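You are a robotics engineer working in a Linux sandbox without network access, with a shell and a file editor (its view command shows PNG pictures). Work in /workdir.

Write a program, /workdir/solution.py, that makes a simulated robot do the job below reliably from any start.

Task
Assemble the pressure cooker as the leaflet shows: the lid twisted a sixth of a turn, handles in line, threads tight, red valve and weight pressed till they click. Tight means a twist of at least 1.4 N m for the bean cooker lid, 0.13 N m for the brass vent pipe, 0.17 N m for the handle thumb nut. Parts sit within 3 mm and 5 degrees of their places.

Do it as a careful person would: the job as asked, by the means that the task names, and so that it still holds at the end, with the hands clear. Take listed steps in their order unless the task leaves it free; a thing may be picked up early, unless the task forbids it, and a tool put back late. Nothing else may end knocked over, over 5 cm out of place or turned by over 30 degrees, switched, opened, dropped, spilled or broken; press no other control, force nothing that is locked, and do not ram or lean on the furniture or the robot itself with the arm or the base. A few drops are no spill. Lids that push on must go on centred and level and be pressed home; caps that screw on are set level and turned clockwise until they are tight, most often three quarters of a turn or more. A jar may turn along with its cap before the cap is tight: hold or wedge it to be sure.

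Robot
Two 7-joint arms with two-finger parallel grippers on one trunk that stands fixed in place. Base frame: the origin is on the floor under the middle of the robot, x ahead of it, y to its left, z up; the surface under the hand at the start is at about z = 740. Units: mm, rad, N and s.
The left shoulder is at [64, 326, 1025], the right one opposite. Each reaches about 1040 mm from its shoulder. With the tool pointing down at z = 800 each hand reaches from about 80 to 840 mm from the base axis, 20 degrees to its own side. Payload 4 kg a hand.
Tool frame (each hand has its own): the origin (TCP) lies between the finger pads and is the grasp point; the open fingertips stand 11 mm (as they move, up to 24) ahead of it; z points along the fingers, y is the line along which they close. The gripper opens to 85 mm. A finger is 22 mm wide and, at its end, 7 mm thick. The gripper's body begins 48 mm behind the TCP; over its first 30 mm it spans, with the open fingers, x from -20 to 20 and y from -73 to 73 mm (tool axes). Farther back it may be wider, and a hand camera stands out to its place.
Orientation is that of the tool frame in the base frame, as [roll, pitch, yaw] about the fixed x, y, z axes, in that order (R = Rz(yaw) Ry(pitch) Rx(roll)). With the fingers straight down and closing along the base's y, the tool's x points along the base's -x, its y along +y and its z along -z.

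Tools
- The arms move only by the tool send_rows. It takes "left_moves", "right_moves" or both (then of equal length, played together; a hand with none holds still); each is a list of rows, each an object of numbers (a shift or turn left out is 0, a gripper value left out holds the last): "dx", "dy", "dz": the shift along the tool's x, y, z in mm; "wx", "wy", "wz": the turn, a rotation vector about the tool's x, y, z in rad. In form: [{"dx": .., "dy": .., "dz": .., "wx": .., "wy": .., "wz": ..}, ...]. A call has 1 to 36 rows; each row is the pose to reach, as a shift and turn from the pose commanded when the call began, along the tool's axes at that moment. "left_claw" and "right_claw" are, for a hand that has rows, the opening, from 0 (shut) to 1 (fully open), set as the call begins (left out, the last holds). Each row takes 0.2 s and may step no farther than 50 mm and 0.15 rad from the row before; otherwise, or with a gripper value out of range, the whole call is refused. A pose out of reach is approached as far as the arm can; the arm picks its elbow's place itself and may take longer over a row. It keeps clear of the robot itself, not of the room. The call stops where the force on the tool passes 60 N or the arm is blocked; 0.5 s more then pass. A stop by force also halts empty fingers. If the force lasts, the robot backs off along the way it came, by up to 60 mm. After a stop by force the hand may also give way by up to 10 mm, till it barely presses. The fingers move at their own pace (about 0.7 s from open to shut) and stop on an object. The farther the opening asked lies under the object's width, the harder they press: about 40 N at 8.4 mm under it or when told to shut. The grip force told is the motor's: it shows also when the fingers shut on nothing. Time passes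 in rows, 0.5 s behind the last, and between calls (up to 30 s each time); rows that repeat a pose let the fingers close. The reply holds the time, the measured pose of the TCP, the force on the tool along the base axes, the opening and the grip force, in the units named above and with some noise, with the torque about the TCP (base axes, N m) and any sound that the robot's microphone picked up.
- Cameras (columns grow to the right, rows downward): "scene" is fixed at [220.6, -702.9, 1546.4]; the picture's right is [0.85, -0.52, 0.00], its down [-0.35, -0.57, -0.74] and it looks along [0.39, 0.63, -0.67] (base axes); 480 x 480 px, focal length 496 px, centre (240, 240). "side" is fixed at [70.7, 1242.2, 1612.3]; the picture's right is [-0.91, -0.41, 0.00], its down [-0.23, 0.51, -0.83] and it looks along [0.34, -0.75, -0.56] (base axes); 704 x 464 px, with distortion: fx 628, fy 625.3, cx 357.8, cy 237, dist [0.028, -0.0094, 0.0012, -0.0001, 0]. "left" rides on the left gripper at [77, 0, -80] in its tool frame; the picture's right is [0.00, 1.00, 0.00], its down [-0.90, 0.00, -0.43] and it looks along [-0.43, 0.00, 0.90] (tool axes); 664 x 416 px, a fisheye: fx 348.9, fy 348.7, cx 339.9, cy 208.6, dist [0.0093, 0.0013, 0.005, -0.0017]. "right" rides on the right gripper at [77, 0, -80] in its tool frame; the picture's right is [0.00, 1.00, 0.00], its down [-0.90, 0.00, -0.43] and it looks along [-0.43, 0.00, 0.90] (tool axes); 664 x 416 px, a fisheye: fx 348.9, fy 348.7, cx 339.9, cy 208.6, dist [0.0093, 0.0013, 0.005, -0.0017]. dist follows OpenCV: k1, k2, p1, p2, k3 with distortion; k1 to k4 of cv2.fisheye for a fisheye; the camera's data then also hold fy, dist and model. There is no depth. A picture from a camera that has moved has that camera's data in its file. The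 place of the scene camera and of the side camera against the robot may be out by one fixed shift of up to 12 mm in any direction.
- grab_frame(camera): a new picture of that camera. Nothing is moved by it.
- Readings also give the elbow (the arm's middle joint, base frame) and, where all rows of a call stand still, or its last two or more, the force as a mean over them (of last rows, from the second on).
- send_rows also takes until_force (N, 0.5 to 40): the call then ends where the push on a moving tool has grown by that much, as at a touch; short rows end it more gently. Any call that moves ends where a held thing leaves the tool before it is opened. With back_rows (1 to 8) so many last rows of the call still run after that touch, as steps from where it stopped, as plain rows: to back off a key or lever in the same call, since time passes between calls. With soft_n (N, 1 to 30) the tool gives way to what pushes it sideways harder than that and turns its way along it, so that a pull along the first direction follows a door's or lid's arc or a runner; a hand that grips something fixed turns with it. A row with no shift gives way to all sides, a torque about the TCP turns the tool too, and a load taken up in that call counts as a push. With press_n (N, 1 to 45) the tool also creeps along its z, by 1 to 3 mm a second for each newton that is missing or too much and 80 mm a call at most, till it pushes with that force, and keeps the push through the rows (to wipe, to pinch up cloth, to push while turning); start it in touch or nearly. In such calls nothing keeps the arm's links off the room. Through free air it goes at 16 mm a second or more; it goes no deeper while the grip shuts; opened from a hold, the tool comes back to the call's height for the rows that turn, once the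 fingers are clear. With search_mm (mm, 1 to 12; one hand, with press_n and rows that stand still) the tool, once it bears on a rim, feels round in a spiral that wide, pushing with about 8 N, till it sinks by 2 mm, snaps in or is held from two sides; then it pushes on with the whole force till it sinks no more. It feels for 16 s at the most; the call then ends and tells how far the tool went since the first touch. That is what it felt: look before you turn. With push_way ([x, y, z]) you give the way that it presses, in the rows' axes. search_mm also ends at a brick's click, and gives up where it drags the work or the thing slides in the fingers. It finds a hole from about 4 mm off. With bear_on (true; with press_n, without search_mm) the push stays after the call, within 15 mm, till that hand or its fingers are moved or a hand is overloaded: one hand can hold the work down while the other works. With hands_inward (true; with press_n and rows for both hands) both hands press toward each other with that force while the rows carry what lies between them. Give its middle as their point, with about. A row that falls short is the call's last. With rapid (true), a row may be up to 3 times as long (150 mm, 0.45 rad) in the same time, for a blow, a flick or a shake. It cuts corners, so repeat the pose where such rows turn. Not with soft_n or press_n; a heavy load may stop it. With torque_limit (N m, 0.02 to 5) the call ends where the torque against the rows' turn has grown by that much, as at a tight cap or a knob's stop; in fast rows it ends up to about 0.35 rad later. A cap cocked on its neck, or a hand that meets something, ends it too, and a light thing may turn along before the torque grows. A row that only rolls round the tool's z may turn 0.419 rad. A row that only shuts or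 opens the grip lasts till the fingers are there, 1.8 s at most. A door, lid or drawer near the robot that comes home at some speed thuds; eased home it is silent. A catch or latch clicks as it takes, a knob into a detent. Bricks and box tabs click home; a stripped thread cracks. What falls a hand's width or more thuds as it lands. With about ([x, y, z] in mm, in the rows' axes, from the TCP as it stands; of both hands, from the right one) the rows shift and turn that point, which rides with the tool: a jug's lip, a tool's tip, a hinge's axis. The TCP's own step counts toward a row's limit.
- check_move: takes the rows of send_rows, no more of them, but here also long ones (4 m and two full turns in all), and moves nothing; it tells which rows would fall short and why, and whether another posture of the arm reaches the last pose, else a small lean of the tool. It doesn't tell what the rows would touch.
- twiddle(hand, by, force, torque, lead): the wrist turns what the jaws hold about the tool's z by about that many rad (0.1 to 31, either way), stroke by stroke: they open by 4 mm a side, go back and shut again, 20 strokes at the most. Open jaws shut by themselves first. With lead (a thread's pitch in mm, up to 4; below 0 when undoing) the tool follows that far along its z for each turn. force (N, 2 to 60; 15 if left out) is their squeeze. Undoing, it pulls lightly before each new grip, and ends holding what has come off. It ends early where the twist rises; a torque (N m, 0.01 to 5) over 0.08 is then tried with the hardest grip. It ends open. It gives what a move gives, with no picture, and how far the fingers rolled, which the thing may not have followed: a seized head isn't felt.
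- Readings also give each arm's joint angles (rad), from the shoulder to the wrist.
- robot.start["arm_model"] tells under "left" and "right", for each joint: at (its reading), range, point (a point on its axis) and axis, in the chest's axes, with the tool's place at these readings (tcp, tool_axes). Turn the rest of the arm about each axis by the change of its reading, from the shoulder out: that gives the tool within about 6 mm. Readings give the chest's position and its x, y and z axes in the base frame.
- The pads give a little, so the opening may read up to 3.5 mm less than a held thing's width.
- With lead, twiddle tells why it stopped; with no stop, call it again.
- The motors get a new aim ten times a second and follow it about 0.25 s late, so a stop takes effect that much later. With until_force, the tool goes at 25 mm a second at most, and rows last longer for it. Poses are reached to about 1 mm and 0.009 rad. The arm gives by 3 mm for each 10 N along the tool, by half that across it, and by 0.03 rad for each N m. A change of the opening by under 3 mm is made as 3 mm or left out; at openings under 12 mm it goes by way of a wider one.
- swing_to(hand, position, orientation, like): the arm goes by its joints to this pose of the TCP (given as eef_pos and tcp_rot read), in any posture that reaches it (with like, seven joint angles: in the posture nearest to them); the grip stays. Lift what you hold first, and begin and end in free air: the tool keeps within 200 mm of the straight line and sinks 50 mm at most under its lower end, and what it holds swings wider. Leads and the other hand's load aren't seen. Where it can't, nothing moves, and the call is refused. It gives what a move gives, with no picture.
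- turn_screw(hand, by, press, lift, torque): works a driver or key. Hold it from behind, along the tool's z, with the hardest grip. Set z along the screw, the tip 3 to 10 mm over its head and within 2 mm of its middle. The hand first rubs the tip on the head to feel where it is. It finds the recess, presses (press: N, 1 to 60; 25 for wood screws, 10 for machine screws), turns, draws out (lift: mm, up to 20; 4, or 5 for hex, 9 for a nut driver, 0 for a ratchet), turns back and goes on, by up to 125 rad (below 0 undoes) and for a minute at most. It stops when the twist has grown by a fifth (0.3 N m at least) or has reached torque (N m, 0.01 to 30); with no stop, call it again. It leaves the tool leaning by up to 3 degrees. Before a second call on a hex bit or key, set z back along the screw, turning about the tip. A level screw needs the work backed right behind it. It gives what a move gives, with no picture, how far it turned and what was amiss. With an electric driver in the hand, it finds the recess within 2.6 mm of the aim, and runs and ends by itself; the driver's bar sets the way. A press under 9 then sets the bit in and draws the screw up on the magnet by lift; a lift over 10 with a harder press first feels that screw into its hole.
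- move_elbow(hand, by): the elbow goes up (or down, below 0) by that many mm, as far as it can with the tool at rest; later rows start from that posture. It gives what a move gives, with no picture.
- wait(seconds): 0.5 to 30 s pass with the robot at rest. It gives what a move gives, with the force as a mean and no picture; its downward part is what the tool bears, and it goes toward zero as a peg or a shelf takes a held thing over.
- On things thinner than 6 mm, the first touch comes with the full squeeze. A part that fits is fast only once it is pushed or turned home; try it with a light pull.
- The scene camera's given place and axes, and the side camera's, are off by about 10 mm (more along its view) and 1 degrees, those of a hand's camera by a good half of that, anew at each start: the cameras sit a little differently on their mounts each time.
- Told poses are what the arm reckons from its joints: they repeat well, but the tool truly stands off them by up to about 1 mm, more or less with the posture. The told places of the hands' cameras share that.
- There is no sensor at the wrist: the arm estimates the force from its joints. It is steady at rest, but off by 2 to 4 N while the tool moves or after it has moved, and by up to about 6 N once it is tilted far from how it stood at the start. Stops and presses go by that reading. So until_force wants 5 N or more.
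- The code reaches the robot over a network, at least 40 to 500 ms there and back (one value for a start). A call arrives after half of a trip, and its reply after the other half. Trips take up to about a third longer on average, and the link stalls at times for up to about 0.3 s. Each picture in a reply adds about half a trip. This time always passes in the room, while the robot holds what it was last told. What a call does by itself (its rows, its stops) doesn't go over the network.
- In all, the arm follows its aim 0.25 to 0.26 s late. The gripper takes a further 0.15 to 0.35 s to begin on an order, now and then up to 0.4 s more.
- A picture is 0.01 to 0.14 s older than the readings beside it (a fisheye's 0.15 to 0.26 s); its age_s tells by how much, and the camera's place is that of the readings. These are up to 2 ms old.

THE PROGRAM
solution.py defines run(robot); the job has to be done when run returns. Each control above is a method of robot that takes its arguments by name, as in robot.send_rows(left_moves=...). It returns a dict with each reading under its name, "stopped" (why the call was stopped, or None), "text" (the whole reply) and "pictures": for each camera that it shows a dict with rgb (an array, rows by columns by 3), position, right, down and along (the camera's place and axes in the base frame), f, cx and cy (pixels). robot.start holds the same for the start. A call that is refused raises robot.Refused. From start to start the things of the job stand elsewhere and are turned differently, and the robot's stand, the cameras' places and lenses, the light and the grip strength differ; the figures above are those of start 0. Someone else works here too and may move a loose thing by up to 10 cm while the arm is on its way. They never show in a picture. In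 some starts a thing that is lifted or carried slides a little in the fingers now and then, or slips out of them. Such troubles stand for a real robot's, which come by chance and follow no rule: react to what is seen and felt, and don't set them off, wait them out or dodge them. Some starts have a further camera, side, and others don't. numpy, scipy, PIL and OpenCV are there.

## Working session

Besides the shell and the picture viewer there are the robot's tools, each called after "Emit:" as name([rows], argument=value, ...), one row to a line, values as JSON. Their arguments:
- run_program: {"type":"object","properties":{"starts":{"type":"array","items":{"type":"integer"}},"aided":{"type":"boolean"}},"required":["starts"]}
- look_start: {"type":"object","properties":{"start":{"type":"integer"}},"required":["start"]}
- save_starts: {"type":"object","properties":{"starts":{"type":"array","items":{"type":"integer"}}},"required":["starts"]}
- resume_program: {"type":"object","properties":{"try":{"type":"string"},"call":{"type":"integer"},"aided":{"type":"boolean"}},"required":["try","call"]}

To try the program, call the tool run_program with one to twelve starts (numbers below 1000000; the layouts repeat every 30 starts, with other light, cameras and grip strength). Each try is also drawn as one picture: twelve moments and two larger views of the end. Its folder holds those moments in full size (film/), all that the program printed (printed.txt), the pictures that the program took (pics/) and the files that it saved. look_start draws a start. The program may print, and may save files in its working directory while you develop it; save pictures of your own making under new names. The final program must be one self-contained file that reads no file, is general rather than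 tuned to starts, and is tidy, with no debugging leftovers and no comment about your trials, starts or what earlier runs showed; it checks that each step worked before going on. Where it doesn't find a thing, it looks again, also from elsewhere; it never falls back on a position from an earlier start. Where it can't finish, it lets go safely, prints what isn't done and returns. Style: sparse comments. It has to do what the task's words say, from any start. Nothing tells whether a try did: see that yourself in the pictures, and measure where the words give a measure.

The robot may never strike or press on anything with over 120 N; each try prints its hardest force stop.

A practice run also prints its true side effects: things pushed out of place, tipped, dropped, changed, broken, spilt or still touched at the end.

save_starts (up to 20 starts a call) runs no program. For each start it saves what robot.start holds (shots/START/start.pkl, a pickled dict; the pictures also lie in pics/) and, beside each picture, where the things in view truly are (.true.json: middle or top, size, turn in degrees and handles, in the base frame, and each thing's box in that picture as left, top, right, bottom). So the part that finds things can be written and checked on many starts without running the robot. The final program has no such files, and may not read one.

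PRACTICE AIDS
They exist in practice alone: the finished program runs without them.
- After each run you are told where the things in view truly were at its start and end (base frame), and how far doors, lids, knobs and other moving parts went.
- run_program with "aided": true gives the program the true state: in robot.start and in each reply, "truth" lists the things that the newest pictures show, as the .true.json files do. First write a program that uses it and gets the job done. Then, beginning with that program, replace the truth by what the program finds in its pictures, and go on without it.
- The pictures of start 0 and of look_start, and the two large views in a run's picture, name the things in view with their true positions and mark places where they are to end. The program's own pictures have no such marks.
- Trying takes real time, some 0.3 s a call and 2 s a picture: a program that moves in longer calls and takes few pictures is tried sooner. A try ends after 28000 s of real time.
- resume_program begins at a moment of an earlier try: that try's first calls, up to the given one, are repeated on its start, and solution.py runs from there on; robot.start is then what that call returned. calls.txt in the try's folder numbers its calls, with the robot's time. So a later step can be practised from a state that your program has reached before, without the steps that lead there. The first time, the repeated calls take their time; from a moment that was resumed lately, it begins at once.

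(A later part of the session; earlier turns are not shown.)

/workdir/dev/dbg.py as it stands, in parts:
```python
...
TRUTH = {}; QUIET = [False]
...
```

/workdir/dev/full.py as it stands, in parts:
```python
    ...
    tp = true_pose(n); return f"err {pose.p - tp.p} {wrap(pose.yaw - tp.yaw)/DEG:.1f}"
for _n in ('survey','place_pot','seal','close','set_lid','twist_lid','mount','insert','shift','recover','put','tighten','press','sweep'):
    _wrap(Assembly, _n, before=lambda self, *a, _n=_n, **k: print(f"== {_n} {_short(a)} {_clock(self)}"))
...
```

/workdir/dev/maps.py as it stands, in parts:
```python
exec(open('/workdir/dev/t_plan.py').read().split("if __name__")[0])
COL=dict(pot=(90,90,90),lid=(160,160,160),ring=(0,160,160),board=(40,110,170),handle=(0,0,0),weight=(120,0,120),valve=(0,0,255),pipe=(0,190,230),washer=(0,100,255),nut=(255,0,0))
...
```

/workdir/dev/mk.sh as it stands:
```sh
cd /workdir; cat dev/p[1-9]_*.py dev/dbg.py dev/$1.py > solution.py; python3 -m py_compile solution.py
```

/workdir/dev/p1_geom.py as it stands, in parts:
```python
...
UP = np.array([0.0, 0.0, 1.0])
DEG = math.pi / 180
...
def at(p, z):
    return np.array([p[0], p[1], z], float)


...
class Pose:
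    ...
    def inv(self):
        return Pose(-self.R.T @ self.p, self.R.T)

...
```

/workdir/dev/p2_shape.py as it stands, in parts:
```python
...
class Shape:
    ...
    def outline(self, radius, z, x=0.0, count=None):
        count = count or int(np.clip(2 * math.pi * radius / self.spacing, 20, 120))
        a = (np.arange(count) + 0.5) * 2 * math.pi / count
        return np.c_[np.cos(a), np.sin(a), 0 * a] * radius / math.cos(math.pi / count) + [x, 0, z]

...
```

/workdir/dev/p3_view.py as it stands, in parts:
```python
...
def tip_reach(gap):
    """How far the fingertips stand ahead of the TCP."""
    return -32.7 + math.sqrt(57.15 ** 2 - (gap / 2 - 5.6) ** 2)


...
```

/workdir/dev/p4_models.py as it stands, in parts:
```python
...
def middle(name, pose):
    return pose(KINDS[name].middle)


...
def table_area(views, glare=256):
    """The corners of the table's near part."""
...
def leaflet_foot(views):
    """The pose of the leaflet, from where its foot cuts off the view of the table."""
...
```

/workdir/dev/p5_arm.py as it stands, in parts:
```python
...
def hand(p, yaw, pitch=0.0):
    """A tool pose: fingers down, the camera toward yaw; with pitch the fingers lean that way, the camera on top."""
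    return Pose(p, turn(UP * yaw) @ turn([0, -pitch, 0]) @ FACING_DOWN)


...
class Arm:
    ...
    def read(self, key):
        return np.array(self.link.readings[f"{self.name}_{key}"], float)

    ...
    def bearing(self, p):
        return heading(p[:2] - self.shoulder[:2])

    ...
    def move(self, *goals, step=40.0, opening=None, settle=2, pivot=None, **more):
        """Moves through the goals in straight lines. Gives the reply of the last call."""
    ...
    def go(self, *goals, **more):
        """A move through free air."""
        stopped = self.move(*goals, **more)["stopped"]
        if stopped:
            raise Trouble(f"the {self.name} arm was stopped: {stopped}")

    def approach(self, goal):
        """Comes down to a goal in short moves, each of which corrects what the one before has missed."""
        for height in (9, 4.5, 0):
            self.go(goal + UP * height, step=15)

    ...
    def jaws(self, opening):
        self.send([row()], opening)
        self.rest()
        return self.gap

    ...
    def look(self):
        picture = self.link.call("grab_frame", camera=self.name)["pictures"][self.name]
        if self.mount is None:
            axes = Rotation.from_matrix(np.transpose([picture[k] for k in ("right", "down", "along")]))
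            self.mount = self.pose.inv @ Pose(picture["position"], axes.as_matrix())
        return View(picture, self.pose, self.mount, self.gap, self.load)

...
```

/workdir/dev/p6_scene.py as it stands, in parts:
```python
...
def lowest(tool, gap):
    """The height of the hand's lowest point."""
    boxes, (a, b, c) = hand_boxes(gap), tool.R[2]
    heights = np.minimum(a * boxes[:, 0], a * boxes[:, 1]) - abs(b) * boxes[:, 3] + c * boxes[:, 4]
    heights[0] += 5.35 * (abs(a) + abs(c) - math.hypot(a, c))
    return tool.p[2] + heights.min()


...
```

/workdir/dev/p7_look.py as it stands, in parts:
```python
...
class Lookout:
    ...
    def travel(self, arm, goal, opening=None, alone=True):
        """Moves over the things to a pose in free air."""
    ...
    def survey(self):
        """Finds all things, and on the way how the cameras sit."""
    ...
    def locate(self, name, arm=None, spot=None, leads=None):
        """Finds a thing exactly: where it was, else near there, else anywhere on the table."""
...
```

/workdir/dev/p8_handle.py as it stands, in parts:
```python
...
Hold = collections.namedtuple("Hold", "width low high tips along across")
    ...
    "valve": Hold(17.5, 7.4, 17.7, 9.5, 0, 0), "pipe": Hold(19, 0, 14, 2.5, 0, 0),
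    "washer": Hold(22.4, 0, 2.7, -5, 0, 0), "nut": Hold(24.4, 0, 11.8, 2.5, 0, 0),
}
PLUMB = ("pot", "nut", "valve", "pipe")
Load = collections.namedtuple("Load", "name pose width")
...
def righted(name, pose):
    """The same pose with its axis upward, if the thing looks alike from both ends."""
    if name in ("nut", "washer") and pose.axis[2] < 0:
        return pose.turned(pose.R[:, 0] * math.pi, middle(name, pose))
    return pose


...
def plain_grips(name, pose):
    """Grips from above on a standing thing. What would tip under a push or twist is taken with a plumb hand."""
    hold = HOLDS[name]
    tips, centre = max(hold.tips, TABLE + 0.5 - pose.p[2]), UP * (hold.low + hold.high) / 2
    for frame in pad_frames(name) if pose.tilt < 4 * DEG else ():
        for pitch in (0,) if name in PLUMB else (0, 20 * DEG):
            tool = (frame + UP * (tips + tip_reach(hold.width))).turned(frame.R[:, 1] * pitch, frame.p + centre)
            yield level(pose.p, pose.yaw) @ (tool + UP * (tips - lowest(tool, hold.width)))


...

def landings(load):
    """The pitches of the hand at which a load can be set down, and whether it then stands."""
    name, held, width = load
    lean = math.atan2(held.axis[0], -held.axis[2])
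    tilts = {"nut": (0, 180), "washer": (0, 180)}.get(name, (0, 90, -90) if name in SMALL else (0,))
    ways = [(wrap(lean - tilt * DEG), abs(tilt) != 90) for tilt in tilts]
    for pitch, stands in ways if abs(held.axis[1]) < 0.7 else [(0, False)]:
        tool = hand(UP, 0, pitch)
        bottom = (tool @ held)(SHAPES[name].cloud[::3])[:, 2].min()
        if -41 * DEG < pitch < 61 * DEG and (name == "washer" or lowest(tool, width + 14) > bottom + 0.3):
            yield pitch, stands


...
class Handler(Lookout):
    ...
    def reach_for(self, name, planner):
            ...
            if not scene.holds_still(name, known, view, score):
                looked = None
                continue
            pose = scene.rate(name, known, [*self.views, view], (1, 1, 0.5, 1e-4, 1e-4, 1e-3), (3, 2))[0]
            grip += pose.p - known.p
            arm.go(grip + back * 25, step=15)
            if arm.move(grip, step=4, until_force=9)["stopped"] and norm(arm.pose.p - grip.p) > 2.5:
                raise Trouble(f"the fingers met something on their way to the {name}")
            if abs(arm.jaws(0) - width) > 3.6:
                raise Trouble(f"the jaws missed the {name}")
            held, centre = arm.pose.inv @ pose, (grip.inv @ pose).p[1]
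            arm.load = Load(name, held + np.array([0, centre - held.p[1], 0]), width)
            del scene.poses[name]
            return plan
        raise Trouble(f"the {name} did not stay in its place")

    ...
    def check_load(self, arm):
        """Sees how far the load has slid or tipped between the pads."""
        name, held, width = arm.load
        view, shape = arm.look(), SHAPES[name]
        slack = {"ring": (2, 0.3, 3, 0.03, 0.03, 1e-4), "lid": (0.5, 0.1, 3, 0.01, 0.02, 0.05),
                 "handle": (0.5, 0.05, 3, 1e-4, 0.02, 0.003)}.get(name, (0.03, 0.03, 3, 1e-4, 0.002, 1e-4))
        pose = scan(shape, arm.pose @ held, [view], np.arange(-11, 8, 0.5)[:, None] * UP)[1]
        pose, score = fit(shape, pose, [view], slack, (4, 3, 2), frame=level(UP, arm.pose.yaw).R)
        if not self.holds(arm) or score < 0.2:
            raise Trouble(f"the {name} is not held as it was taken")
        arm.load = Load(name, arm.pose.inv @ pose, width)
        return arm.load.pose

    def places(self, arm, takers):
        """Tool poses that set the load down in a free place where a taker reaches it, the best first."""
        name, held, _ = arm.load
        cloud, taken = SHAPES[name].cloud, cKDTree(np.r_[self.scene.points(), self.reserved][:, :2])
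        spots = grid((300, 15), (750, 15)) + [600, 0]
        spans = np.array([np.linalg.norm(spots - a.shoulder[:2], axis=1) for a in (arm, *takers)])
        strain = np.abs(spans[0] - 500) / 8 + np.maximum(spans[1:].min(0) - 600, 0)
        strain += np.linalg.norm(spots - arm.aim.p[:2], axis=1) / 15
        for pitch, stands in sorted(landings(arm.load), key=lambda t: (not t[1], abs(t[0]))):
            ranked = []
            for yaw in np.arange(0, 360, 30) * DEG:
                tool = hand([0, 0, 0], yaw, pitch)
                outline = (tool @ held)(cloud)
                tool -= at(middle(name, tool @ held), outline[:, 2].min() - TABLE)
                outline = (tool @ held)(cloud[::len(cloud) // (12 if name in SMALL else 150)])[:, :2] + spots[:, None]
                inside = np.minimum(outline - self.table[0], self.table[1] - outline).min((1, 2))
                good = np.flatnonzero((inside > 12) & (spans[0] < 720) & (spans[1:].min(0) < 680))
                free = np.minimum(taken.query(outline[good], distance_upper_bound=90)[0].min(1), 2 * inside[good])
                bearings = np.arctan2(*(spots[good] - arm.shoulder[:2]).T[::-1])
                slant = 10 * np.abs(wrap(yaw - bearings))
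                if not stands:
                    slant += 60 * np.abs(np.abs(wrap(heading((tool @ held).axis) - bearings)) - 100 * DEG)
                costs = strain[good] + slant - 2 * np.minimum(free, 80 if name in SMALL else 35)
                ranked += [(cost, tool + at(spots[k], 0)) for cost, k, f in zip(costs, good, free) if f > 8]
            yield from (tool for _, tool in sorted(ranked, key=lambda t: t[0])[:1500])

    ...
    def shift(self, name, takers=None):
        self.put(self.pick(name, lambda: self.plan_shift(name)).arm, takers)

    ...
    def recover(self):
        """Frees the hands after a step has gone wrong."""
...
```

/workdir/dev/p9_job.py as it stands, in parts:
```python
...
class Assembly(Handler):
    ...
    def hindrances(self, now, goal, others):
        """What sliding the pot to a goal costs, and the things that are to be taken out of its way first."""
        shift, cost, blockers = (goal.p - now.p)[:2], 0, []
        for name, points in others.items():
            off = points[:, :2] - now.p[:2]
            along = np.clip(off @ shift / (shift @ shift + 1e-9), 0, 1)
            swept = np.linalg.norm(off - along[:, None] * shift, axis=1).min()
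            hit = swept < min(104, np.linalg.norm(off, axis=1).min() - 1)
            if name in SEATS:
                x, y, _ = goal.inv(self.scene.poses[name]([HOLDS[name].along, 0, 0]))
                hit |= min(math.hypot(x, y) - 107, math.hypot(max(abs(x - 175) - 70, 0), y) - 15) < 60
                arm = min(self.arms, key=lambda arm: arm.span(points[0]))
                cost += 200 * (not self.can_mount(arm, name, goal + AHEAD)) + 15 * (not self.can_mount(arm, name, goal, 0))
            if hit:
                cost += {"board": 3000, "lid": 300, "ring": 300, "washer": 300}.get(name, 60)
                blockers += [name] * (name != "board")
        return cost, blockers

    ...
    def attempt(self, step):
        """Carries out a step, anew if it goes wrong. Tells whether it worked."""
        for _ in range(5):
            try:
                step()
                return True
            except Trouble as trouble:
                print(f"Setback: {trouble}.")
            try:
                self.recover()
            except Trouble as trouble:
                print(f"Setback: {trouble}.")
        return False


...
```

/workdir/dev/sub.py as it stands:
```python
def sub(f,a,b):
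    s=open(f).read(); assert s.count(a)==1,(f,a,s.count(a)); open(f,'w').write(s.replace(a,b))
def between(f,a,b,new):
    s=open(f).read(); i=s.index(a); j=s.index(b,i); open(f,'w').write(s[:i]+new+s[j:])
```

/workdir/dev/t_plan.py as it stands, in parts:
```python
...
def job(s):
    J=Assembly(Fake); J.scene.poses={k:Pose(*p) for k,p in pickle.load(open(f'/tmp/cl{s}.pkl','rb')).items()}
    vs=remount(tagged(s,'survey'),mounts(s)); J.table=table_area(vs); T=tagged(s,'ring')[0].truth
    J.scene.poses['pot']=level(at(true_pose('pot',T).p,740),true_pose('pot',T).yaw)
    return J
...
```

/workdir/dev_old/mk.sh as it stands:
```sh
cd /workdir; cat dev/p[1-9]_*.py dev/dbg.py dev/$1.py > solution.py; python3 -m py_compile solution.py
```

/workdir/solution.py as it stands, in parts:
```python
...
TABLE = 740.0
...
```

```bash
cd /workdir; grep -v '^  #' runs/046_start6/log.txt | grep -B8 -m1 "no free place" | cut -c1-190;  grep -v '^  #' runs/046_start6/log.txt | grep "^   [a-z]*: " | cut -c1-100
```

```text
   examine lid: [562.   36.  856.3] yaw -85.0 tilt 0.0 err [-0.5  0.1  1.3] -0.0 [#927 t2201.9]
   miss pipe 0.2 -0.7
== mount weight [#927 t2201.9]
   miss weight inf -141.8
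== insert weight [#927 t2201.9]
   examine weight: [ 589.9 -317.8  771. ] yaw -138.3 tilt 180.0 err [-1.2 -0.8 -0.9] [#935 t2227.5]
   grip weight right [ 592.8 -318.   765.4] yaw -3.3 tilt 150.0 w31.6 o47.6 final False gap 31.6 held [-5.3  0.  -3.5] yaw 130.9 tilt 29.9 [#941 t2242.8]
== put right [#942 t2244.9]
Setback: there is no free place for the weight.
   pot: [651.2 -11.3 740.7] yaw -90.3 tilt 0.0 err [ 1.2 -0.8  1.2] -0.3
   lid: [719.6 284.6 740.9] yaw 156.0 tilt 0.0 err [ 0.1 -0.6  0.9] -0.0
   ring: [ 695.3 -433.   739.8] yaw -0.0 tilt 0.0 err [-0.7 -0.  -0.2] 77.0
   board: [ 495.8 -304.2  740.2] yaw -91.5 tilt 0.0 err [-2.2 -0.2  0.2] -0.5
   handle: [469.6 172.8 741.8] yaw -81.9 tilt 0.0 err [-0.7 -0.9  1.8] 0.1
   weight: [ 589.9 -317.3  773. ] yaw -141.9 tilt 180.0 err [-1.1 -0.3  1.1]
   valve: [ 793.7 -152.5  739.3] yaw 44.2 tilt 0.0 err [-0.3 -1.5 -0.6]
   pipe: [ 697.7 -321.8  748.8] yaw -93.6 tilt 90.1 err [-1.4 -0.6 -0.3]
   washer: [ 497.9 -249.2  759.7] yaw 19.7 tilt 0.0 err [-1.1 -0.2  2. ]
   nut: [ 595.4 -451.6  746.9] yaw -153.6 tilt 38.4 err [-1.2 -0.5 -0.5]
```

```bash
cd /workdir/dev; export OMP_NUM_THREADS=1; python3 - <<'E'
from sub import *
f='p8_handle.py'
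sub(f,"def landings(load):","def landings(load, slack=0.0):")
sub(f,'''        if -41 * DEG < pitch < 61 * DEG and (name == "washer" or lowest(tool, width + 14) > bottom + 0.3):''',
'''        if abs(pitch / DEG - 8) < 49 + 2 * slack and (name == "washer" or lowest(tool, width + 14) + slack > bottom + 0.3):''')
sub(f,'''sorted(landings(arm.load), key=lambda t: (not t[1], abs(t[0]))):''','''sorted(landings(arm.load, 1.5), key=lambda t: (not t[1], abs(t[0]))) + [(0, False)]:''')
sub(f,"        name, held, _ = arm.load\n","        name, held, width = arm.load\n")
sub(f,'''                outline = (tool @ held)(cloud)
                tool -= at(middle(name, tool @ held), outline[:, 2].min() - TABLE)''','''                bottom = min((tool @ held)(cloud)[:, 2].min(), lowest(tool, width + 14))
                tool -= at(middle(name, tool @ held), bottom - TABLE)''')
E
cat > e4.py <<'E'

def _run(robot):
    J = Assembly(robot); J.survey(); S = J.scene
    J.shift('washer')
    for touch, pre, ask in [(1, 28, 20.5), (1, 28, 18), (1, 28, 0), (0, 28, 20.5), (1, 38, 20.5), (1, 28, 20.5), (1, 28, 18), (0, 38, 20.5), (1, 28, 21.5)]:
        try:
            pose = J.locate('washer', J.right); pose = S.poses['washer'] = righted('washer', pose); arm = J.right
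            if pose.tilt > 0.2: J.shift('washer'); pose = J.locate('washer', J.right)
            grip = hand(at(pose.p, TABLE + 0.5 + tip_reach(22.4)), arm.bearing(pose.p))
            J.travel(arm, grip + UP * 45, pre); arm.approach(grip + UP * 5)
            if touch: arm.move(grip - UP * 4, step=1.5, until_force=5, settle=0)
            else: arm.move(grip, step=1.5, until_force=9)
            z0 = arm.pose.p[2]; gap = arm.jaws(ask); z1 = arm.pose.p[2]; f = arm.read('grasp_force')
            arm.go(arm.aim + UP * 30, step=8); v = arm.look(); t = TRUTH['washer']
            _KEEP.append(f"{touch} {pre} {ask}: z {z0:.1f} {z1:.1f} gap {gap} {f} -> {arm.gap} washer {arm.pose.inv(t['centre'])} tilt {t['tilt']}")
            if arm.gap > 19 and t['centre'][2] > 750:
                arm.move(grip - UP * 3, step=2, until_force=5, settle=0); arm.jaws(36); arm.go(arm.aim + UP * 40)
        except Trouble as e: _KEEP.append(str(e)); J.recover()
E
sh mk.sh e4
```

```text
(no output)
```

Emit:
run_program(starts=[0,10], aided=true)

```text
start 0: the program ran to its end; ended at 1855 s after 741 calls; force stops 0; side effects: none; picture: runs/047_start0/film.png
truly, at the start (base frame, mm): bean cooker pot middle [642.0, 86.0, 801.0], turned -82.0 degrees; cooker sealing ring middle [673.0, -304.0, 745.0], turned 55.0 degrees; cooker lid handle middle [444.0, 255.0, 749.0], turned 78.0 degrees; valve washer middle [437.0, -97.0, 759.0], turned -87.0 degrees; bean cooker lid middle [648.0, 481.0, 773.0], turned -107.0 degrees; handle thumb nut middle [467.0, -173.0, 756.0], turned -87.0 degrees; red safety valve middle [585.0, -384.0, 750.0], turned 62.0 degrees; brass vent pipe middle [700.0, -346.0, 749.0], turned 47.0 degrees; valve weight middle [642.0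, -290.0, 759.0], turned 2.0 degrees; valve board middle [440.0, -152.0, 753.0], turned -87.0 degrees
truly, at the end (base frame, mm): bean cooker pot middle [559.0, 10.0, 801.0], turned -82.0 degrees; cooker sealing ring middle [547.0, 81.0, 862.0], turned 106.0 degrees; cooker lid handle middle [571.0, -70.0, 900.0], turned -81.0 degrees; valve washer middle [549.0, 81.0, 899.0], turned -75.0 degrees; bean cooker lid middle [553.0, 52.0, 888.0], turned -81.0 degrees; handle thumb nut middle [559.0, 6.0, 915.0], turned -89.0 degrees; red safety valve middle [540.0, 135.0, 897.0], turned 111.0 degrees; brass vent pipe middle [548.0, 81.0, 918.0], turned -175.0 degrees; valve weight middle [548.0, 81.0, 930.0], turned 172.0 degrees
.09,-0.02,0.03] g31.9/40.1 
  #716 look right
  #717 1804.7 send r  p[548.2,80.9,980.1] F[-0.2,0.8,-0.4] M[-0.02,-0.09,0.11] g31.9/40.0 
  #718 1806.0 send r  p[548.1,81.1,975.5] F[0.2,-0.8,0.5] M[0.16,-0.01,-0.11] g31.9/39.8 
  #719 1807.3 send r  p[548.0,81.4,971.3] F[-1.2,0.0,0.6] M[0.13,-0.14,-0.02] g31.9/40.1 
  #720 1812.0 send r {'until_force': 6} p[548.3,81.5,947.8] F[-0.5,-0.8,4.8] M[0.12,0.08,0.05] g31.9/40.4 
  #721 1812.9 send r {'until_force': 6} p[548.3,81.3,947.8] F[0.0,-0.1,5.7] M[0.15,0.07,0.06] g31.9/39.7 
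  #722 1814.8 send r {'press_n': 12,'push_way': [-0.11876684273950745,0.0017408321172365266,0.992920644647519]} p[548.3,81.3,947.6] F[-0.6,-0.7,11.8] M[0.15,0.08,0.07] g31.9/39.5 
  #723 1816.7 send r {'press_n': 20,'push_way': [-0.11876684273950745,0.0017408321172365266,0.992920644647519]} p[548.1,80.9,946.4] F[-1.9,-1.5,18.9] M[0.09,0.1,0.05] g31.5/40.1 heard: snap
  #724 1818.6 send r {'press_n': 2,'push_way': [-0.11876684273950745,0.0017408321172365266,0.992920644647519]} p[548.3,81.1,946.4] F[0.2,-0.3,0.6] M[0.15,0.1,0.02] g31.5/39.6 
  #725 1820.0 send r {'right_claw': 0.56} p[548.2,81.2,947.6] F[0.7,-0.1,0.7] M[0.04,0.17,-0.14] g47.7/0.2 
  #726 1821.1 send r  p[548.2,81.2,947.4] F[0.7,-0.1,0.7] M[0.04,0.17,-0.14] g47.7/0.0 
  #727 1823.2 send r  p[548.3,80.9,997.2] F[-0.1,1.1,2.4] M[0.03,0.03,-0.08] g47.7/0.1 
  #728 1827.6 send r {'right_claw': 1.0} p[548.5,81.5,1006.9] F[0.4,0.2,0.5] M[0.08,0.1,0.14] g85.3/0.0 
  #729 look right
  #730 1832.0 send r {'right_claw': 1.0} p[547.9,80.9,1005.7] F[1.3,0.9,1.1] M[0.01,0.26,-0.02] g85.3/0.0 
  #731 look right
  #732 1836.4 send r {'right_claw': 1.0} p[548.0,80.6,1006.1] F[-1.7,0.9,1.2] M[0.03,-0.08,0.02] g85.3/0.0 
  #733 look right
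  #734 1841.7 send l  p[430.1,459.9,1080.0] F[1.0,-2.1,1.2] M[0.13,0.21,0.05] g85.3/0.1 
  #735 1842.8 send r  p[548.0,80.6,1006.1] F[-1.6,0.8,1.3] M[0.03,-0.07,0.03] g85.3/0.1 
  #736 1843.7 send r {'right_claw': 1.0} p[548.0,80.6,1006.1] F[-1.6,0.8,1.2] M[0.02,-0.08,0.02] g85.3/0.0 
  #737 1844.8 send r  p[548.0,80.6,1006.1] F[-1.6,0.9,1.3] M[0.02,-0.08,0.02] g85.3/0.1 
  #738 1847.5 send r  p[540.7,73.7,1066.0] F[-0.5,2.6,0.1] M[-0.3,-0.09,-0.17] g85.3/0.1 
  #739 1852.3 send r  p[445.6,-380.0,1076.8] F[-1.0,1.2,-0.9] M[-0.03,-0.16,-0.1] g85.3/0.1 
  #740 1854.2 send r  p[429.8,-459.8,1079.8] F[-0.8,-0.5,1.9] M[0.16,-0.23,0.04] g85.3/0.1 
  #741 1855.3 swin r  p[430.5,-459.8,1080.1] F[0.0,-0.3,0.9] M[0.08,-0.16,0.06] g85.3/0.1 
The cooker is assembled.

start 10: the program ran to its end; ended at 1620 s after 614 calls; force stops 0; side effects: none; picture: runs/047_start10/film.png
truly, at the start (base frame, mm): bean cooker pot middle [703.0, 113.0, 801.0], turned -100.0 degrees; cooker sealing ring middle [707.0, -344.0, 745.0], turned -146.0 degrees; cooker lid handle middle [520.0, 257.0, 749.0], turned 77.0 degrees; valve washer middle [515.0, -95.0, 759.0], turned -90.0 degrees; bean cooker lid middle [678.0, 560.0, 773.0], turned 14.0 degrees; handle thumb nut middle [464.0, -169.0, 746.0], turned 159.0 degrees; red safety valve middle [463.0, -338.0, 750.0], turned 92.0 degrees; brass vent pipe middle [549.0, -291.0, 759.0], turned -64.0 degrees; valve weight middle [693.0, -364.0, 755.0], turned -161.0 degrees; valve board middle [515.0, -150.0, 753.0], turned -90.0 degrees
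truly, at the end (base frame, mm): bean cooker pot middle [563.0, 39.0, 801.0], turned -67.0 degrees; cooker sealing ring middle [534.0, 105.0, 862.0], turned -91.0 degrees; cooker lid handle middle [595.0, -34.0, 900.0], turned -67.0 degrees; valve washer middle [536.0, 105.0, 899.0], turned -22.0 degrees; bean cooker lid middle [547.0, 78.0, 888.0], turned -67.0 degrees; handle thumb nut middle [565.0, 36.0, 915.0], turned -157.0 degrees; red safety valve middle [514.0, 155.0, 897.0], turned 154.0 degrees; brass vent pipe middle [535.0, 105.0, 918.0], turned -54.0 degrees; valve weight middle [535.0, 105.0, 930.0], turned -156.0 degrees
0 
  #590 look right
  #591 1572.0 send r {'right_claw': 0.0} p[535.1,105.1,1006.9] F[-0.4,-0.3,1.9] M[0.07,-0.07,0.05] g0.0/25.2 
  #592 1573.4 send r  p[534.7,104.8,986.8] F[-1.6,-1.0,0.3] M[0.13,-0.22,-0.01] g0.0/25.3 
  #593 1574.7 send r  p[535.7,105.2,981.6] F[-0.9,-1.8,1.4] M[0.13,-0.05,0.01] g0.0/24.9 
  #594 1576.0 send r  p[535.1,105.3,977.2] F[-0.2,-1.2,1.5] M[0.09,0.04,0.04] g0.0/24.8 
  #595 1577.8 send r {'until_force': 6} p[534.9,105.5,971.6] F[-0.6,1.2,2.4] M[-0.29,0.05,0.07] g0.0/21.5 
  #596 1579.7 send r {'press_n': 12,'push_way': [-0.11914601972463972,-5.975696570281767e-07,0.9928767425926714]} p[534.7,105.4,971.4] F[-1.0,-0.6,12.2] M[-0.17,-0.04,0.06] g0.0/21.1 
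  #597 1581.6 send r {'press_n': 20,'push_way': [-0.11914601972463972,-5.975696570281767e-07,0.9928767425926714]} p[534.7,105.0,971.2] F[-1.8,-0.9,20.0] M[-0.13,0.02,0.07] g0.0/21.1 
  #598 1583.4 send r {'press_n': 30,'push_way': [-0.11914601972463972,-5.975696570281767e-07,0.9928767425926714]} p[534.4,104.4,970.1] F[-1.8,-3.1,30.6] M[-0.11,0.17,0.07] g0.0/20.8 heard: snap
  #599 1585.5 send r {'press_n': 2,'push_way': [-0.11914601972463972,-5.975696570281767e-07,0.9928767425926714]} p[534.8,104.9,970.3] F[-0.7,-0.8,3.2] M[0.0,-0.05,0.04] g0.0/20.6 
  #600 1587.4 send r  p[535.0,104.9,1008.7] F[-1.6,-0.1,-1.5] M[-0.04,-0.19,-0.01] g0.0/25.4 
  #601 1592.5 send r {'right_claw': 1.0} p[535.1,105.5,1005.7] F[-0.8,-0.8,0.6] M[0.08,-0.04,0.0] g84.9/0.1 
  #602 look right
  #603 1596.9 send r {'right_claw': 1.0} p[535.3,104.9,1006.2] F[-1.7,-1.9,-0.6] M[0.18,-0.21,0.0] g84.9/0.0 
  #604 look right
  #605 1601.3 send r {'right_claw': 1.0} p[535.4,105.0,1006.2] F[-1.2,-1.4,-0.7] M[0.13,-0.11,0.01] g84.9/0.0 
  #606 look right
  #607 1606.5 send l  p[430.0,459.9,1080.3] F[-1.0,1.3,0.9] M[-0.36,-0.02,0.18] g85.2/0.1 
  #608 1607.5 send r  p[535.4,105.0,1006.2] F[-1.0,-1.3,-0.7] M[0.11,-0.09,0.02] g84.9/0.0 
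  #609 1608.4 send r {'right_claw': 1.0} p[535.4,105.0,1006.2] F[-1.2,-1.3,-0.7] M[0.11,-0.1,0.01] g84.9/0.1 
  #610 1609.5 send r  p[535.4,105.0,1006.2] F[-1.2,-1.3,-0.7] M[0.1,-0.1,-0.01] g84.9/0.0 
  #611 1612.0 send r  p[524.5,94.9,1066.4] F[-2.3,-2.3,-0.5] M[0.28,-0.27,0.01] g84.9/0.0 
  #612 1616.8 send r  p[446.8,-353.5,1077.4] F[-0.9,0.5,0.7] M[-0.04,0.0,0.06] g84.9/0.0 
  #613 1618.9 send r  p[429.7,-460.6,1079.9] F[-1.5,-0.5,0.3] M[0.09,-0.17,0.11] g84.9/0.2 
  #614 1619.8 swin r  p[429.7,-460.7,1080.0] F[-1.3,-0.6,0.3] M[0.11,-0.15,0.1] g84.9/0.1 
The cooker is assembled.
```

```bash
cd /workdir/dev; echo 'cd /workdir; cat dev/p[1-9]_*.py dev/dbg.py dev/full.py ${1:+dev/$1.py} > solution.py; python3 -m py_compile solution.py' > mk.sh; sh mk.sh e4; tail -3 ../solution.py; grep -c "def _verdict" ../solution.py; grep -h Setback ../runs/047_start*/printed.txt
```

```text
            if arm.gap > 19 and t['centre'][2] > 750:
                arm.move(grip - UP * 3, step=2, until_force=5, settle=0); arm.jaws(36); arm.go(arm.aim + UP * 40)
        except Trouble as e: _KEEP.append(str(e)); J.recover()
1
Setback: the left arm was stopped: stopped in row 4 (left hand): the held thing left the tool; the commanded pose is now the measured one.
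Setback: the right arm was stopped: stopped in row 4 (right hand): the held thing left the tool; the commanded pose is now the measured one.
Setback: the right arm was stopped: stopped in row 9 (right hand): the held thing left the tool; the commanded pose is now the measured one.
```

Emit:
run_program(starts=[0,10], aided=true)

```text
start 0: the program ran to its end; ended at 475 s after 228 calls; force stops 0; side effects: none; picture: runs/048_start0/film.png
truly, at the start (base frame, mm): bean cooker pot middle [642.0, 86.0, 801.0], turned -82.0 degrees; cooker sealing ring middle [673.0, -304.0, 745.0], turned 55.0 degrees; cooker lid handle middle [444.0, 255.0, 749.0], turned 78.0 degrees; valve washer middle [437.0, -97.0, 759.0], turned -87.0 degrees; bean cooker lid middle [648.0, 481.0, 773.0], turned -107.0 degrees; handle thumb nut middle [467.0, -173.0, 756.0], turned -87.0 degrees; red safety valve middle [585.0, -384.0, 750.0], turned 62.0 degrees; brass vent pipe middle [700.0, -346.0, 749.0], turned 47.0 degrees; valve weight middle [642.0, -290.0, 759.0], turned 2.0 degrees; valve board middle [440.0, -152.0, 753.0], turned -87.0 degrees
truly, at the end (base frame, mm): bean cooker pot middle [642.0, 86.0, 801.0], turned -82.0 degrees; cooker sealing ring middle [673.0, -304.0, 745.0], turned 55.0 degrees; cooker lid handle middle [444.0, 255.0, 749.0], turned 78.0 degrees; valve washer middle [568.0, -134.0, 741.0], turned -115.0 degrees; bean cooker lid middle [648.0, 481.0, 773.0], turned -107.0 degrees; handle thumb nut middle [467.0, -173.0, 756.0], turned -87.0 degrees; red safety valve middle [585.0, -384.0, 750.0], turned 62.0 degrees; brass vent pipe middle [700.0, -346.0, 749.0], turned 47.0 degrees; valve weight middle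 [642.0, -290.0, 759.0], turned 2.0 degrees; valve board middle [440.0, -152.0, 753.0], turned -87.0 degrees
1 28 20.5: z 763.6 763.9 gap 22.9 18.0 -> 22.9 washer [-0.7  0.1 22.4] tilt 0
1 28 18: z 763.6 763.9 gap 22.9 17.6 -> 22.9 washer [-0.2 -0.4 22.8] tilt 0
1 28 0: z 763.4 763.8 gap 22.9 40.4 -> 22.9 washer [ 0.1  0.7 22.9] tilt 0
0 28 20.5: z 764.7 766.7 gap 19.9 0.0 -> 19.9 washer [ 0.2  0.6 53.8] tilt 0
1 38 20.5: z 762.5 763.8 gap 22.9 18.0 -> 22.9 washer [ 0.3  0.2 22.7] tilt 0
1 28 20.5: z 763.7 764.0 gap 22.9 17.2 -> 22.9 washer [-0.1 -0.1 22.1] tilt 0
1 28 18: z 763.4 763.8 gap 22.9 19.5 -> 22.9 washer [-0.4 -0.3 22.6] tilt 0
0 38 20.5: z 764.4 766.8 gap 19.9 0.1 -> 20.4 washer [-0.3 -2.4 53.5] tilt 0
1 28 21.5: z 763.4 763.8 gap 22.9 38.3 -> 22.9 washer [-0.2  0.1 22. ] tilt 0
cpu 27 lid 353/-116/-25 han 330/-36 nut 633/-43 val 949/-32 was 649/-42 pip 856/-53 wei 799/-56

start 10: the program ran to its end; ended at 475 s after 232 calls; force stops 0; side effects: none; picture: runs/048_start10/film.png
truly, at the start (base frame, mm): bean cooker pot middle [703.0, 113.0, 801.0], turned -100.0 degrees; cooker sealing ring middle [707.0, -344.0, 745.0], turned -146.0 degrees; cooker lid handle middle [520.0, 257.0, 749.0], turned 77.0 degrees; valve washer middle [515.0, -95.0, 759.0], turned -90.0 degrees; bean cooker lid middle [678.0, 560.0, 773.0], turned 14.0 degrees; handle thumb nut middle [464.0, -169.0, 746.0], turned 159.0 degrees; red safety valve middle [463.0, -338.0, 750.0], turned 92.0 degrees; brass vent pipe middle [549.0, -291.0, 759.0], turned -64.0 degrees; valve weight middle [693.0, -364.0, 755.0], turned -161.0 degrees; valve board middle [515.0, -150.0, 753.0], turned -90.0 degrees
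truly, at the end (base frame, mm): bean cooker pot middle [703.0, 113.0, 801.0], turned -100.0 degrees; cooker sealing ring middle [707.0, -344.0, 745.0], turned -146.0 degrees; cooker lid handle middle [520.0, 257.0, 749.0], turned 77.0 degrees; valve washer middle [540.0, -424.0, 741.0], turned -125.0 degrees; bean cooker lid middle [678.0, 560.0, 773.0], turned 14.0 degrees; handle thumb nut middle [464.0, -169.0, 746.0], turned 159.0 degrees; red safety valve middle [463.0, -338.0, 750.0], turned 92.0 degrees; brass vent pipe middle [549.0, -291.0, 759.0], turned -64.0 degrees; valve weight middle [693.0, -364.0, 755.0], turned -161.0 degrees; valve board middle [515.0, -150.0, 753.0], turned -90.0 degrees
1 28 20.5: z 763.7 764.0 gap 22.3 17.2 -> 22.3 washer [-1.   0.2 23.1] tilt 0
1 28 18: z 763.6 764.0 gap 22.3 18.0 -> 22.3 washer [-0.6 -0.4 22.8] tilt 0
1 28 0: z 763.7 764.1 gap 22.3 31.4 -> 22.3 washer [-0.2 -0.5 22.8] tilt 0
0 28 20.5: z 764.6 767.1 gap 20.8 0.0 -> 20.8 washer [-0.6 -6.3 56.2] tilt 0
1 38 20.5: z 762.7 764.2 gap 22.3 17.2 -> 22.3 washer [-1.4 -0.  22.8] tilt 0
1 28 20.5: z 763.8 764.1 gap 21.1 1.3 -> 21.1 washer [-0.9  0.3 22.6] tilt 0
1 28 18: z 763.7 764.2 gap 21.1 18.2 -> 21.1 washer [ 0.4  0.2 22.8] tilt 0
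0 38 20.5: z 764.5 764.6 gap 21.1 3.1 -> 21.1 washer [-0.4  0.2 23.4] tilt 0
1 28 21.5: z 763.8 764.1 gap 21.7 1.0 -> 21.7 washer [-0.3  0.5 22.6] tilt 0
cpu 29 lid 375/-116/114 han 447/-36 nut 784/-53 val 888/-32 was 983/-42 pip 850/-43 wei 918/-60
```

```bash
cd /workdir/dev; export OMP_NUM_THREADS=1; python3 - <<'E'
from sub import *
f='p8_handle.py'
sub(f,'Hold(22.4, 0, 2.7, -5, 0, 0)','Hold(22.4, 0, 2.7, 2, 0, 0)')
sub(f,'PLUMB = ("pot", "nut", "valve", "pipe")','PLUMB = ("pot", "nut", "valve", "washer", "pipe")')
sub(f,"    tips, centre = max(hold.tips, TABLE + 0.5 - pose.p[2]), UP * (hold.low + hold.high) / 2\n","    tips, centre = hold.tips, UP * (hold.low + hold.high) / 2\n")
sub(f,'''            if abs(arm.jaws(0) - width) > 3.6:''','''            if name == "washer" and pose.tilt < 4 * DEG:  # so thin that the fingers go past it or down to what it lies on
                arm.move(grip - UP * 7, step=1.5, until_force=5, settle=0)
            if abs(arm.jaws(0) - width) > 3.6:''')
f='p9_job.py'
sub(f,'"ring": 300, "washer": 300}','"ring": 300}')
sub(f,'y) - 15) < 60','y) - 15) < 68')
sub('t_plan.py',"J.table=table_area(vs);","J.table=table_area(vs); J.scene.leaflet=leaflet_foot(vs);")
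E
ls /tmp/cl6*.pkl | head -3; time python3 t_plan.py | sort -n | cut -c1-230
```

```text
/tmp/cl62.pkl
/tmp/cl63.pkl
/tmp/cl64.pkl
63 2s [762.  49.]->[567. 101.] -104>-119 drag l R5 bl handle:l~0/0>S bur nut/ring | nut(44):r~0/0>S valve(0):r~0/0>S pipe(89):r~0/0>L
64 0s [600.  40.]->[587.  26.] -90>-90 drag l R6 bl  bur  | pipe(90):r~0/0>L
65 0s [658.  52.]->[580.  26.] -96>-96 drag l R6 bl  bur  | handle(0):lp pipe(90):r~0/0>L weight(134):r~45/0>L
66 1s [650. -10.]->[585.  16.] -90>-90 drag r R6 bl handle:l~0/0>S bur nut/ring | nut(39):r~0/0>S valve(0):r~5/0>S pipe(90):r~0/0>L weight(180):r~-34/0>L
67 2s [625.  76.]->[586.  24.] -93>-93 drag l R6 bl valve:r~0/0>S bur weight/ring | nut(27):r~0/0>S pipe(106):r~5/0>L
68 1s [732. -60.]->[589.  31.] -85>-85 drag r R6 bl handle:l~0/0>S bur nut/ring | pipe(85):r~45/0>S
69 2s [750. 136.]->[568.  84.] -83>-68 drag l R6 bl handle:l~0/0>S pipe:r~-34/0>S washer:r~0/0>S bur nut/ring valve/ring | nut(42):r~0/0>S
70 4s [715. 183.]->[533. 105.] -100>-70 drag l R6 bl handle:l~0/0>S bur  | pipe(89):r~-34/0>S weight(85):r~-29/0>S
71 2s [695. -67.]->[565.  -2.] -85>-70 drag r R6 bl handle:r~-40/0>S bur  | pipe(90):r~-34/0>S weight(0):rp
72 1s [650. -60.]->[585.  18.] -90>-90 drag r R6 bl handle:l~0/0>S bur  | valve(94):r~0/0>Ln pipe(90):r~-34/0>Sn
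73 3s [699.  36.]->[556.  49.] -93>-93 drag l R6 bl handle:l~0/0>S washer:r~0/0>S bur weight/ring | nut(0):r~15/0>S valve(180):r~-34/0>L pipe(90):r~-34/0>S
74 2s [712. 180.]->[569. 180.] -83>-113 drag l R3 bl handle:l~0/0>S pipe:l~0/0>L nut:r~0/0>S bur  | lid(0):lp valve(0):r~0/0>S weight(0):rp
75 0s [630.  81.]->[565.  55.] -93>-93 drag l R6 bl  bur  | pipe(90):l~0/0>L weight(84):r~-29/0>S
76 2s [650.  40.]->[533.  14.] -90>-120 drag l R6 bl  bur nut/ring | nut(37):r~0/0>S pipe(90):r~50/0>S
77 3s [648. 129.]->[596.  64.] -87>-87 drag l R5 bl nut:l~-14/0>S bur  | pipe(90):r~0/0>L
78 2s [686. -65.]->[569. -13.] -84>-84 drag r R6 bl handle:l~0/0>S nut:r~0/0>S bur  | pipe(80):r~-34/0>S weight(0):rp
79 3s [716.  85.]->[573.  72.] -97>-67 drag l R6 bl handle:l~0/0>S bur  | nut(0):r~5/0>S pipe(90):r~0/0>L
80 2s [651.  53.]->[586.  27.] -89>-89 drag l R6 bl handle:l~0/0>S bur nut/ring | pipe(89):r~0/0>L
82 2s [650. -10.]->[585.  16.] -90>-75 drag r R6 bl handle:l~0/0>S valve:r~20/0>S bur  | pipe(90):r~0/0>L weight(180):r~-35/0>L
83 3s [698.  82.]->[555. 121.] -92>-77 drag l R5 bl handle:l~0/0>S valve:l~0/0>S bur  | pipe(90):r~0/0>L
84 2s [650. -60.]->[559.  -8.] -90>-75 drag r R6 bl handle:l~0/0>S bur  | nut(0):r~15/0>S pipe(91):r~0/0>L
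85 2s [679. 127.]->[562.  62.] -108>-93 drag l R6 bl  bur  | pipe(90):r~-34/0>S
86 2s [612.  28.]->[560.  66.] -90>-90 drag l R6 bl nut:r~0/0>S bur pipe/ring weight/ring | valve(180):r~-35/0>L pipe(89):r~-40/0>S
87 2s [667. -13.]->[589.  26.] -86>-86 drag r R6 bl handle:l~0/0>S valve:r~0/0>S bur  | pipe(90):r~0/0>L
88 0s [640.  74.]->[562.  61.] -89>-89 drag l R6 bl  bur  | pipe(90):r~0/0>L
89 3s [611.  47.]->[533.  86.] -88>-88 drag l R6 bl handle:l~24/0>S bur  | pipe(89):r~-34/0>S
90 0s [632. 157.]->[554.  79.] -82>-82 drag l R6 bl  bur  | handle(0):l~5/0>S pipe(90):r~0/0>L weight(134):r~5/0>L
91 3s [698.  77.]->[581.  51.] -97>-82 drag l R6 bl handle:l~0/0>S bur  | pipe(90):r~0/0>Lmultiprocessing.pool.RemoteTraceback: 
"""
Traceback (most recent call last):
  File "/workdir/dev/t_plan.py", line 25, in one
    t=time.time(); d=desc(J,n,J.plan_take(n,seats) or J.plan_shift(n))
                     ~~~~^^^^^^^^^^^^^^^^^^^^^^^^^^^^^^^^^^^^^^^^^^^^^
  File "/workdir/dev/t_plan.py", line 13, in desc
    return f"{p.arm.name[0]}{('' if p.grip.axis[2]<-.99 else 'p') if p.final or n=='pot' else '~%d/%d>%s'%(math.atan2(p.grip.R[2,0],-p.grip.R[2,2])/DEG,p.grip.R[2,1]/DEG,'S' if any(l[1] for l in L) else 'L')}{'' if p.opening-p.width>10 else 'n'}{'E'*(p.width!=HOLDS[n].width)}"
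                                                                                                                                                                                                                                                      ~~~^^~~~~~~~~~~~~~~~~~~~~~~~~
TypeError: can't multiply sequence by non-int of type 'numpy.bool'
"""

The above exception was the direct cause of the following exception:

Traceback (most recent call last):
  File "/workdir/dev/t_plan.py", line 31, in <module>
    if __name__=='__main__': Pool(2).map(one,[int(a) for a in sys.argv[1:]] or list(RUNS),1)
                             ~~~~~~~~~~~^^^^^^^^^^^^^^^^^^^^^^^^^^^^^^^^^^^^^^^^^^^^^^^^^^^^
TypeError: can't multiply sequence by non-int of type 'numpy.bool'

real	1m20.873s
user	2m34.528s
sys	0m0.694s
```

```bash
cd /workdir/dev; export OMP_NUM_THREADS=1; sed -i "s/{'E'\*(p.width!=HOLDS\[n\].width)}/{'E'*bool(p.width!=HOLDS[n].width)}/" t_plan.py; python3 t_plan.py 62 81 | cut -c1-230; python3 - <<'E'
from sub import *
sub('p9_job.py',"for _ in range(5):\n            try:","for _ in range(8):\n            try:")
E
sed -i "s/'put','tighten','press','sweep'/'put','tighten','press','push_home','sweep'/" full.py; sh mk.sh
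```

```text
81 0s [623.   1.]->[584.  27.] -78>-78 drag l R6 bl  bur  | pipe(89):r~0/0>LE
62 2s [719. -28.]->[589.  24.] -99>-84 drag r R6 bl handle:l~0/0>S bur  | nut(38):r~0/0>S pipe(90):r~15/0>LE
```

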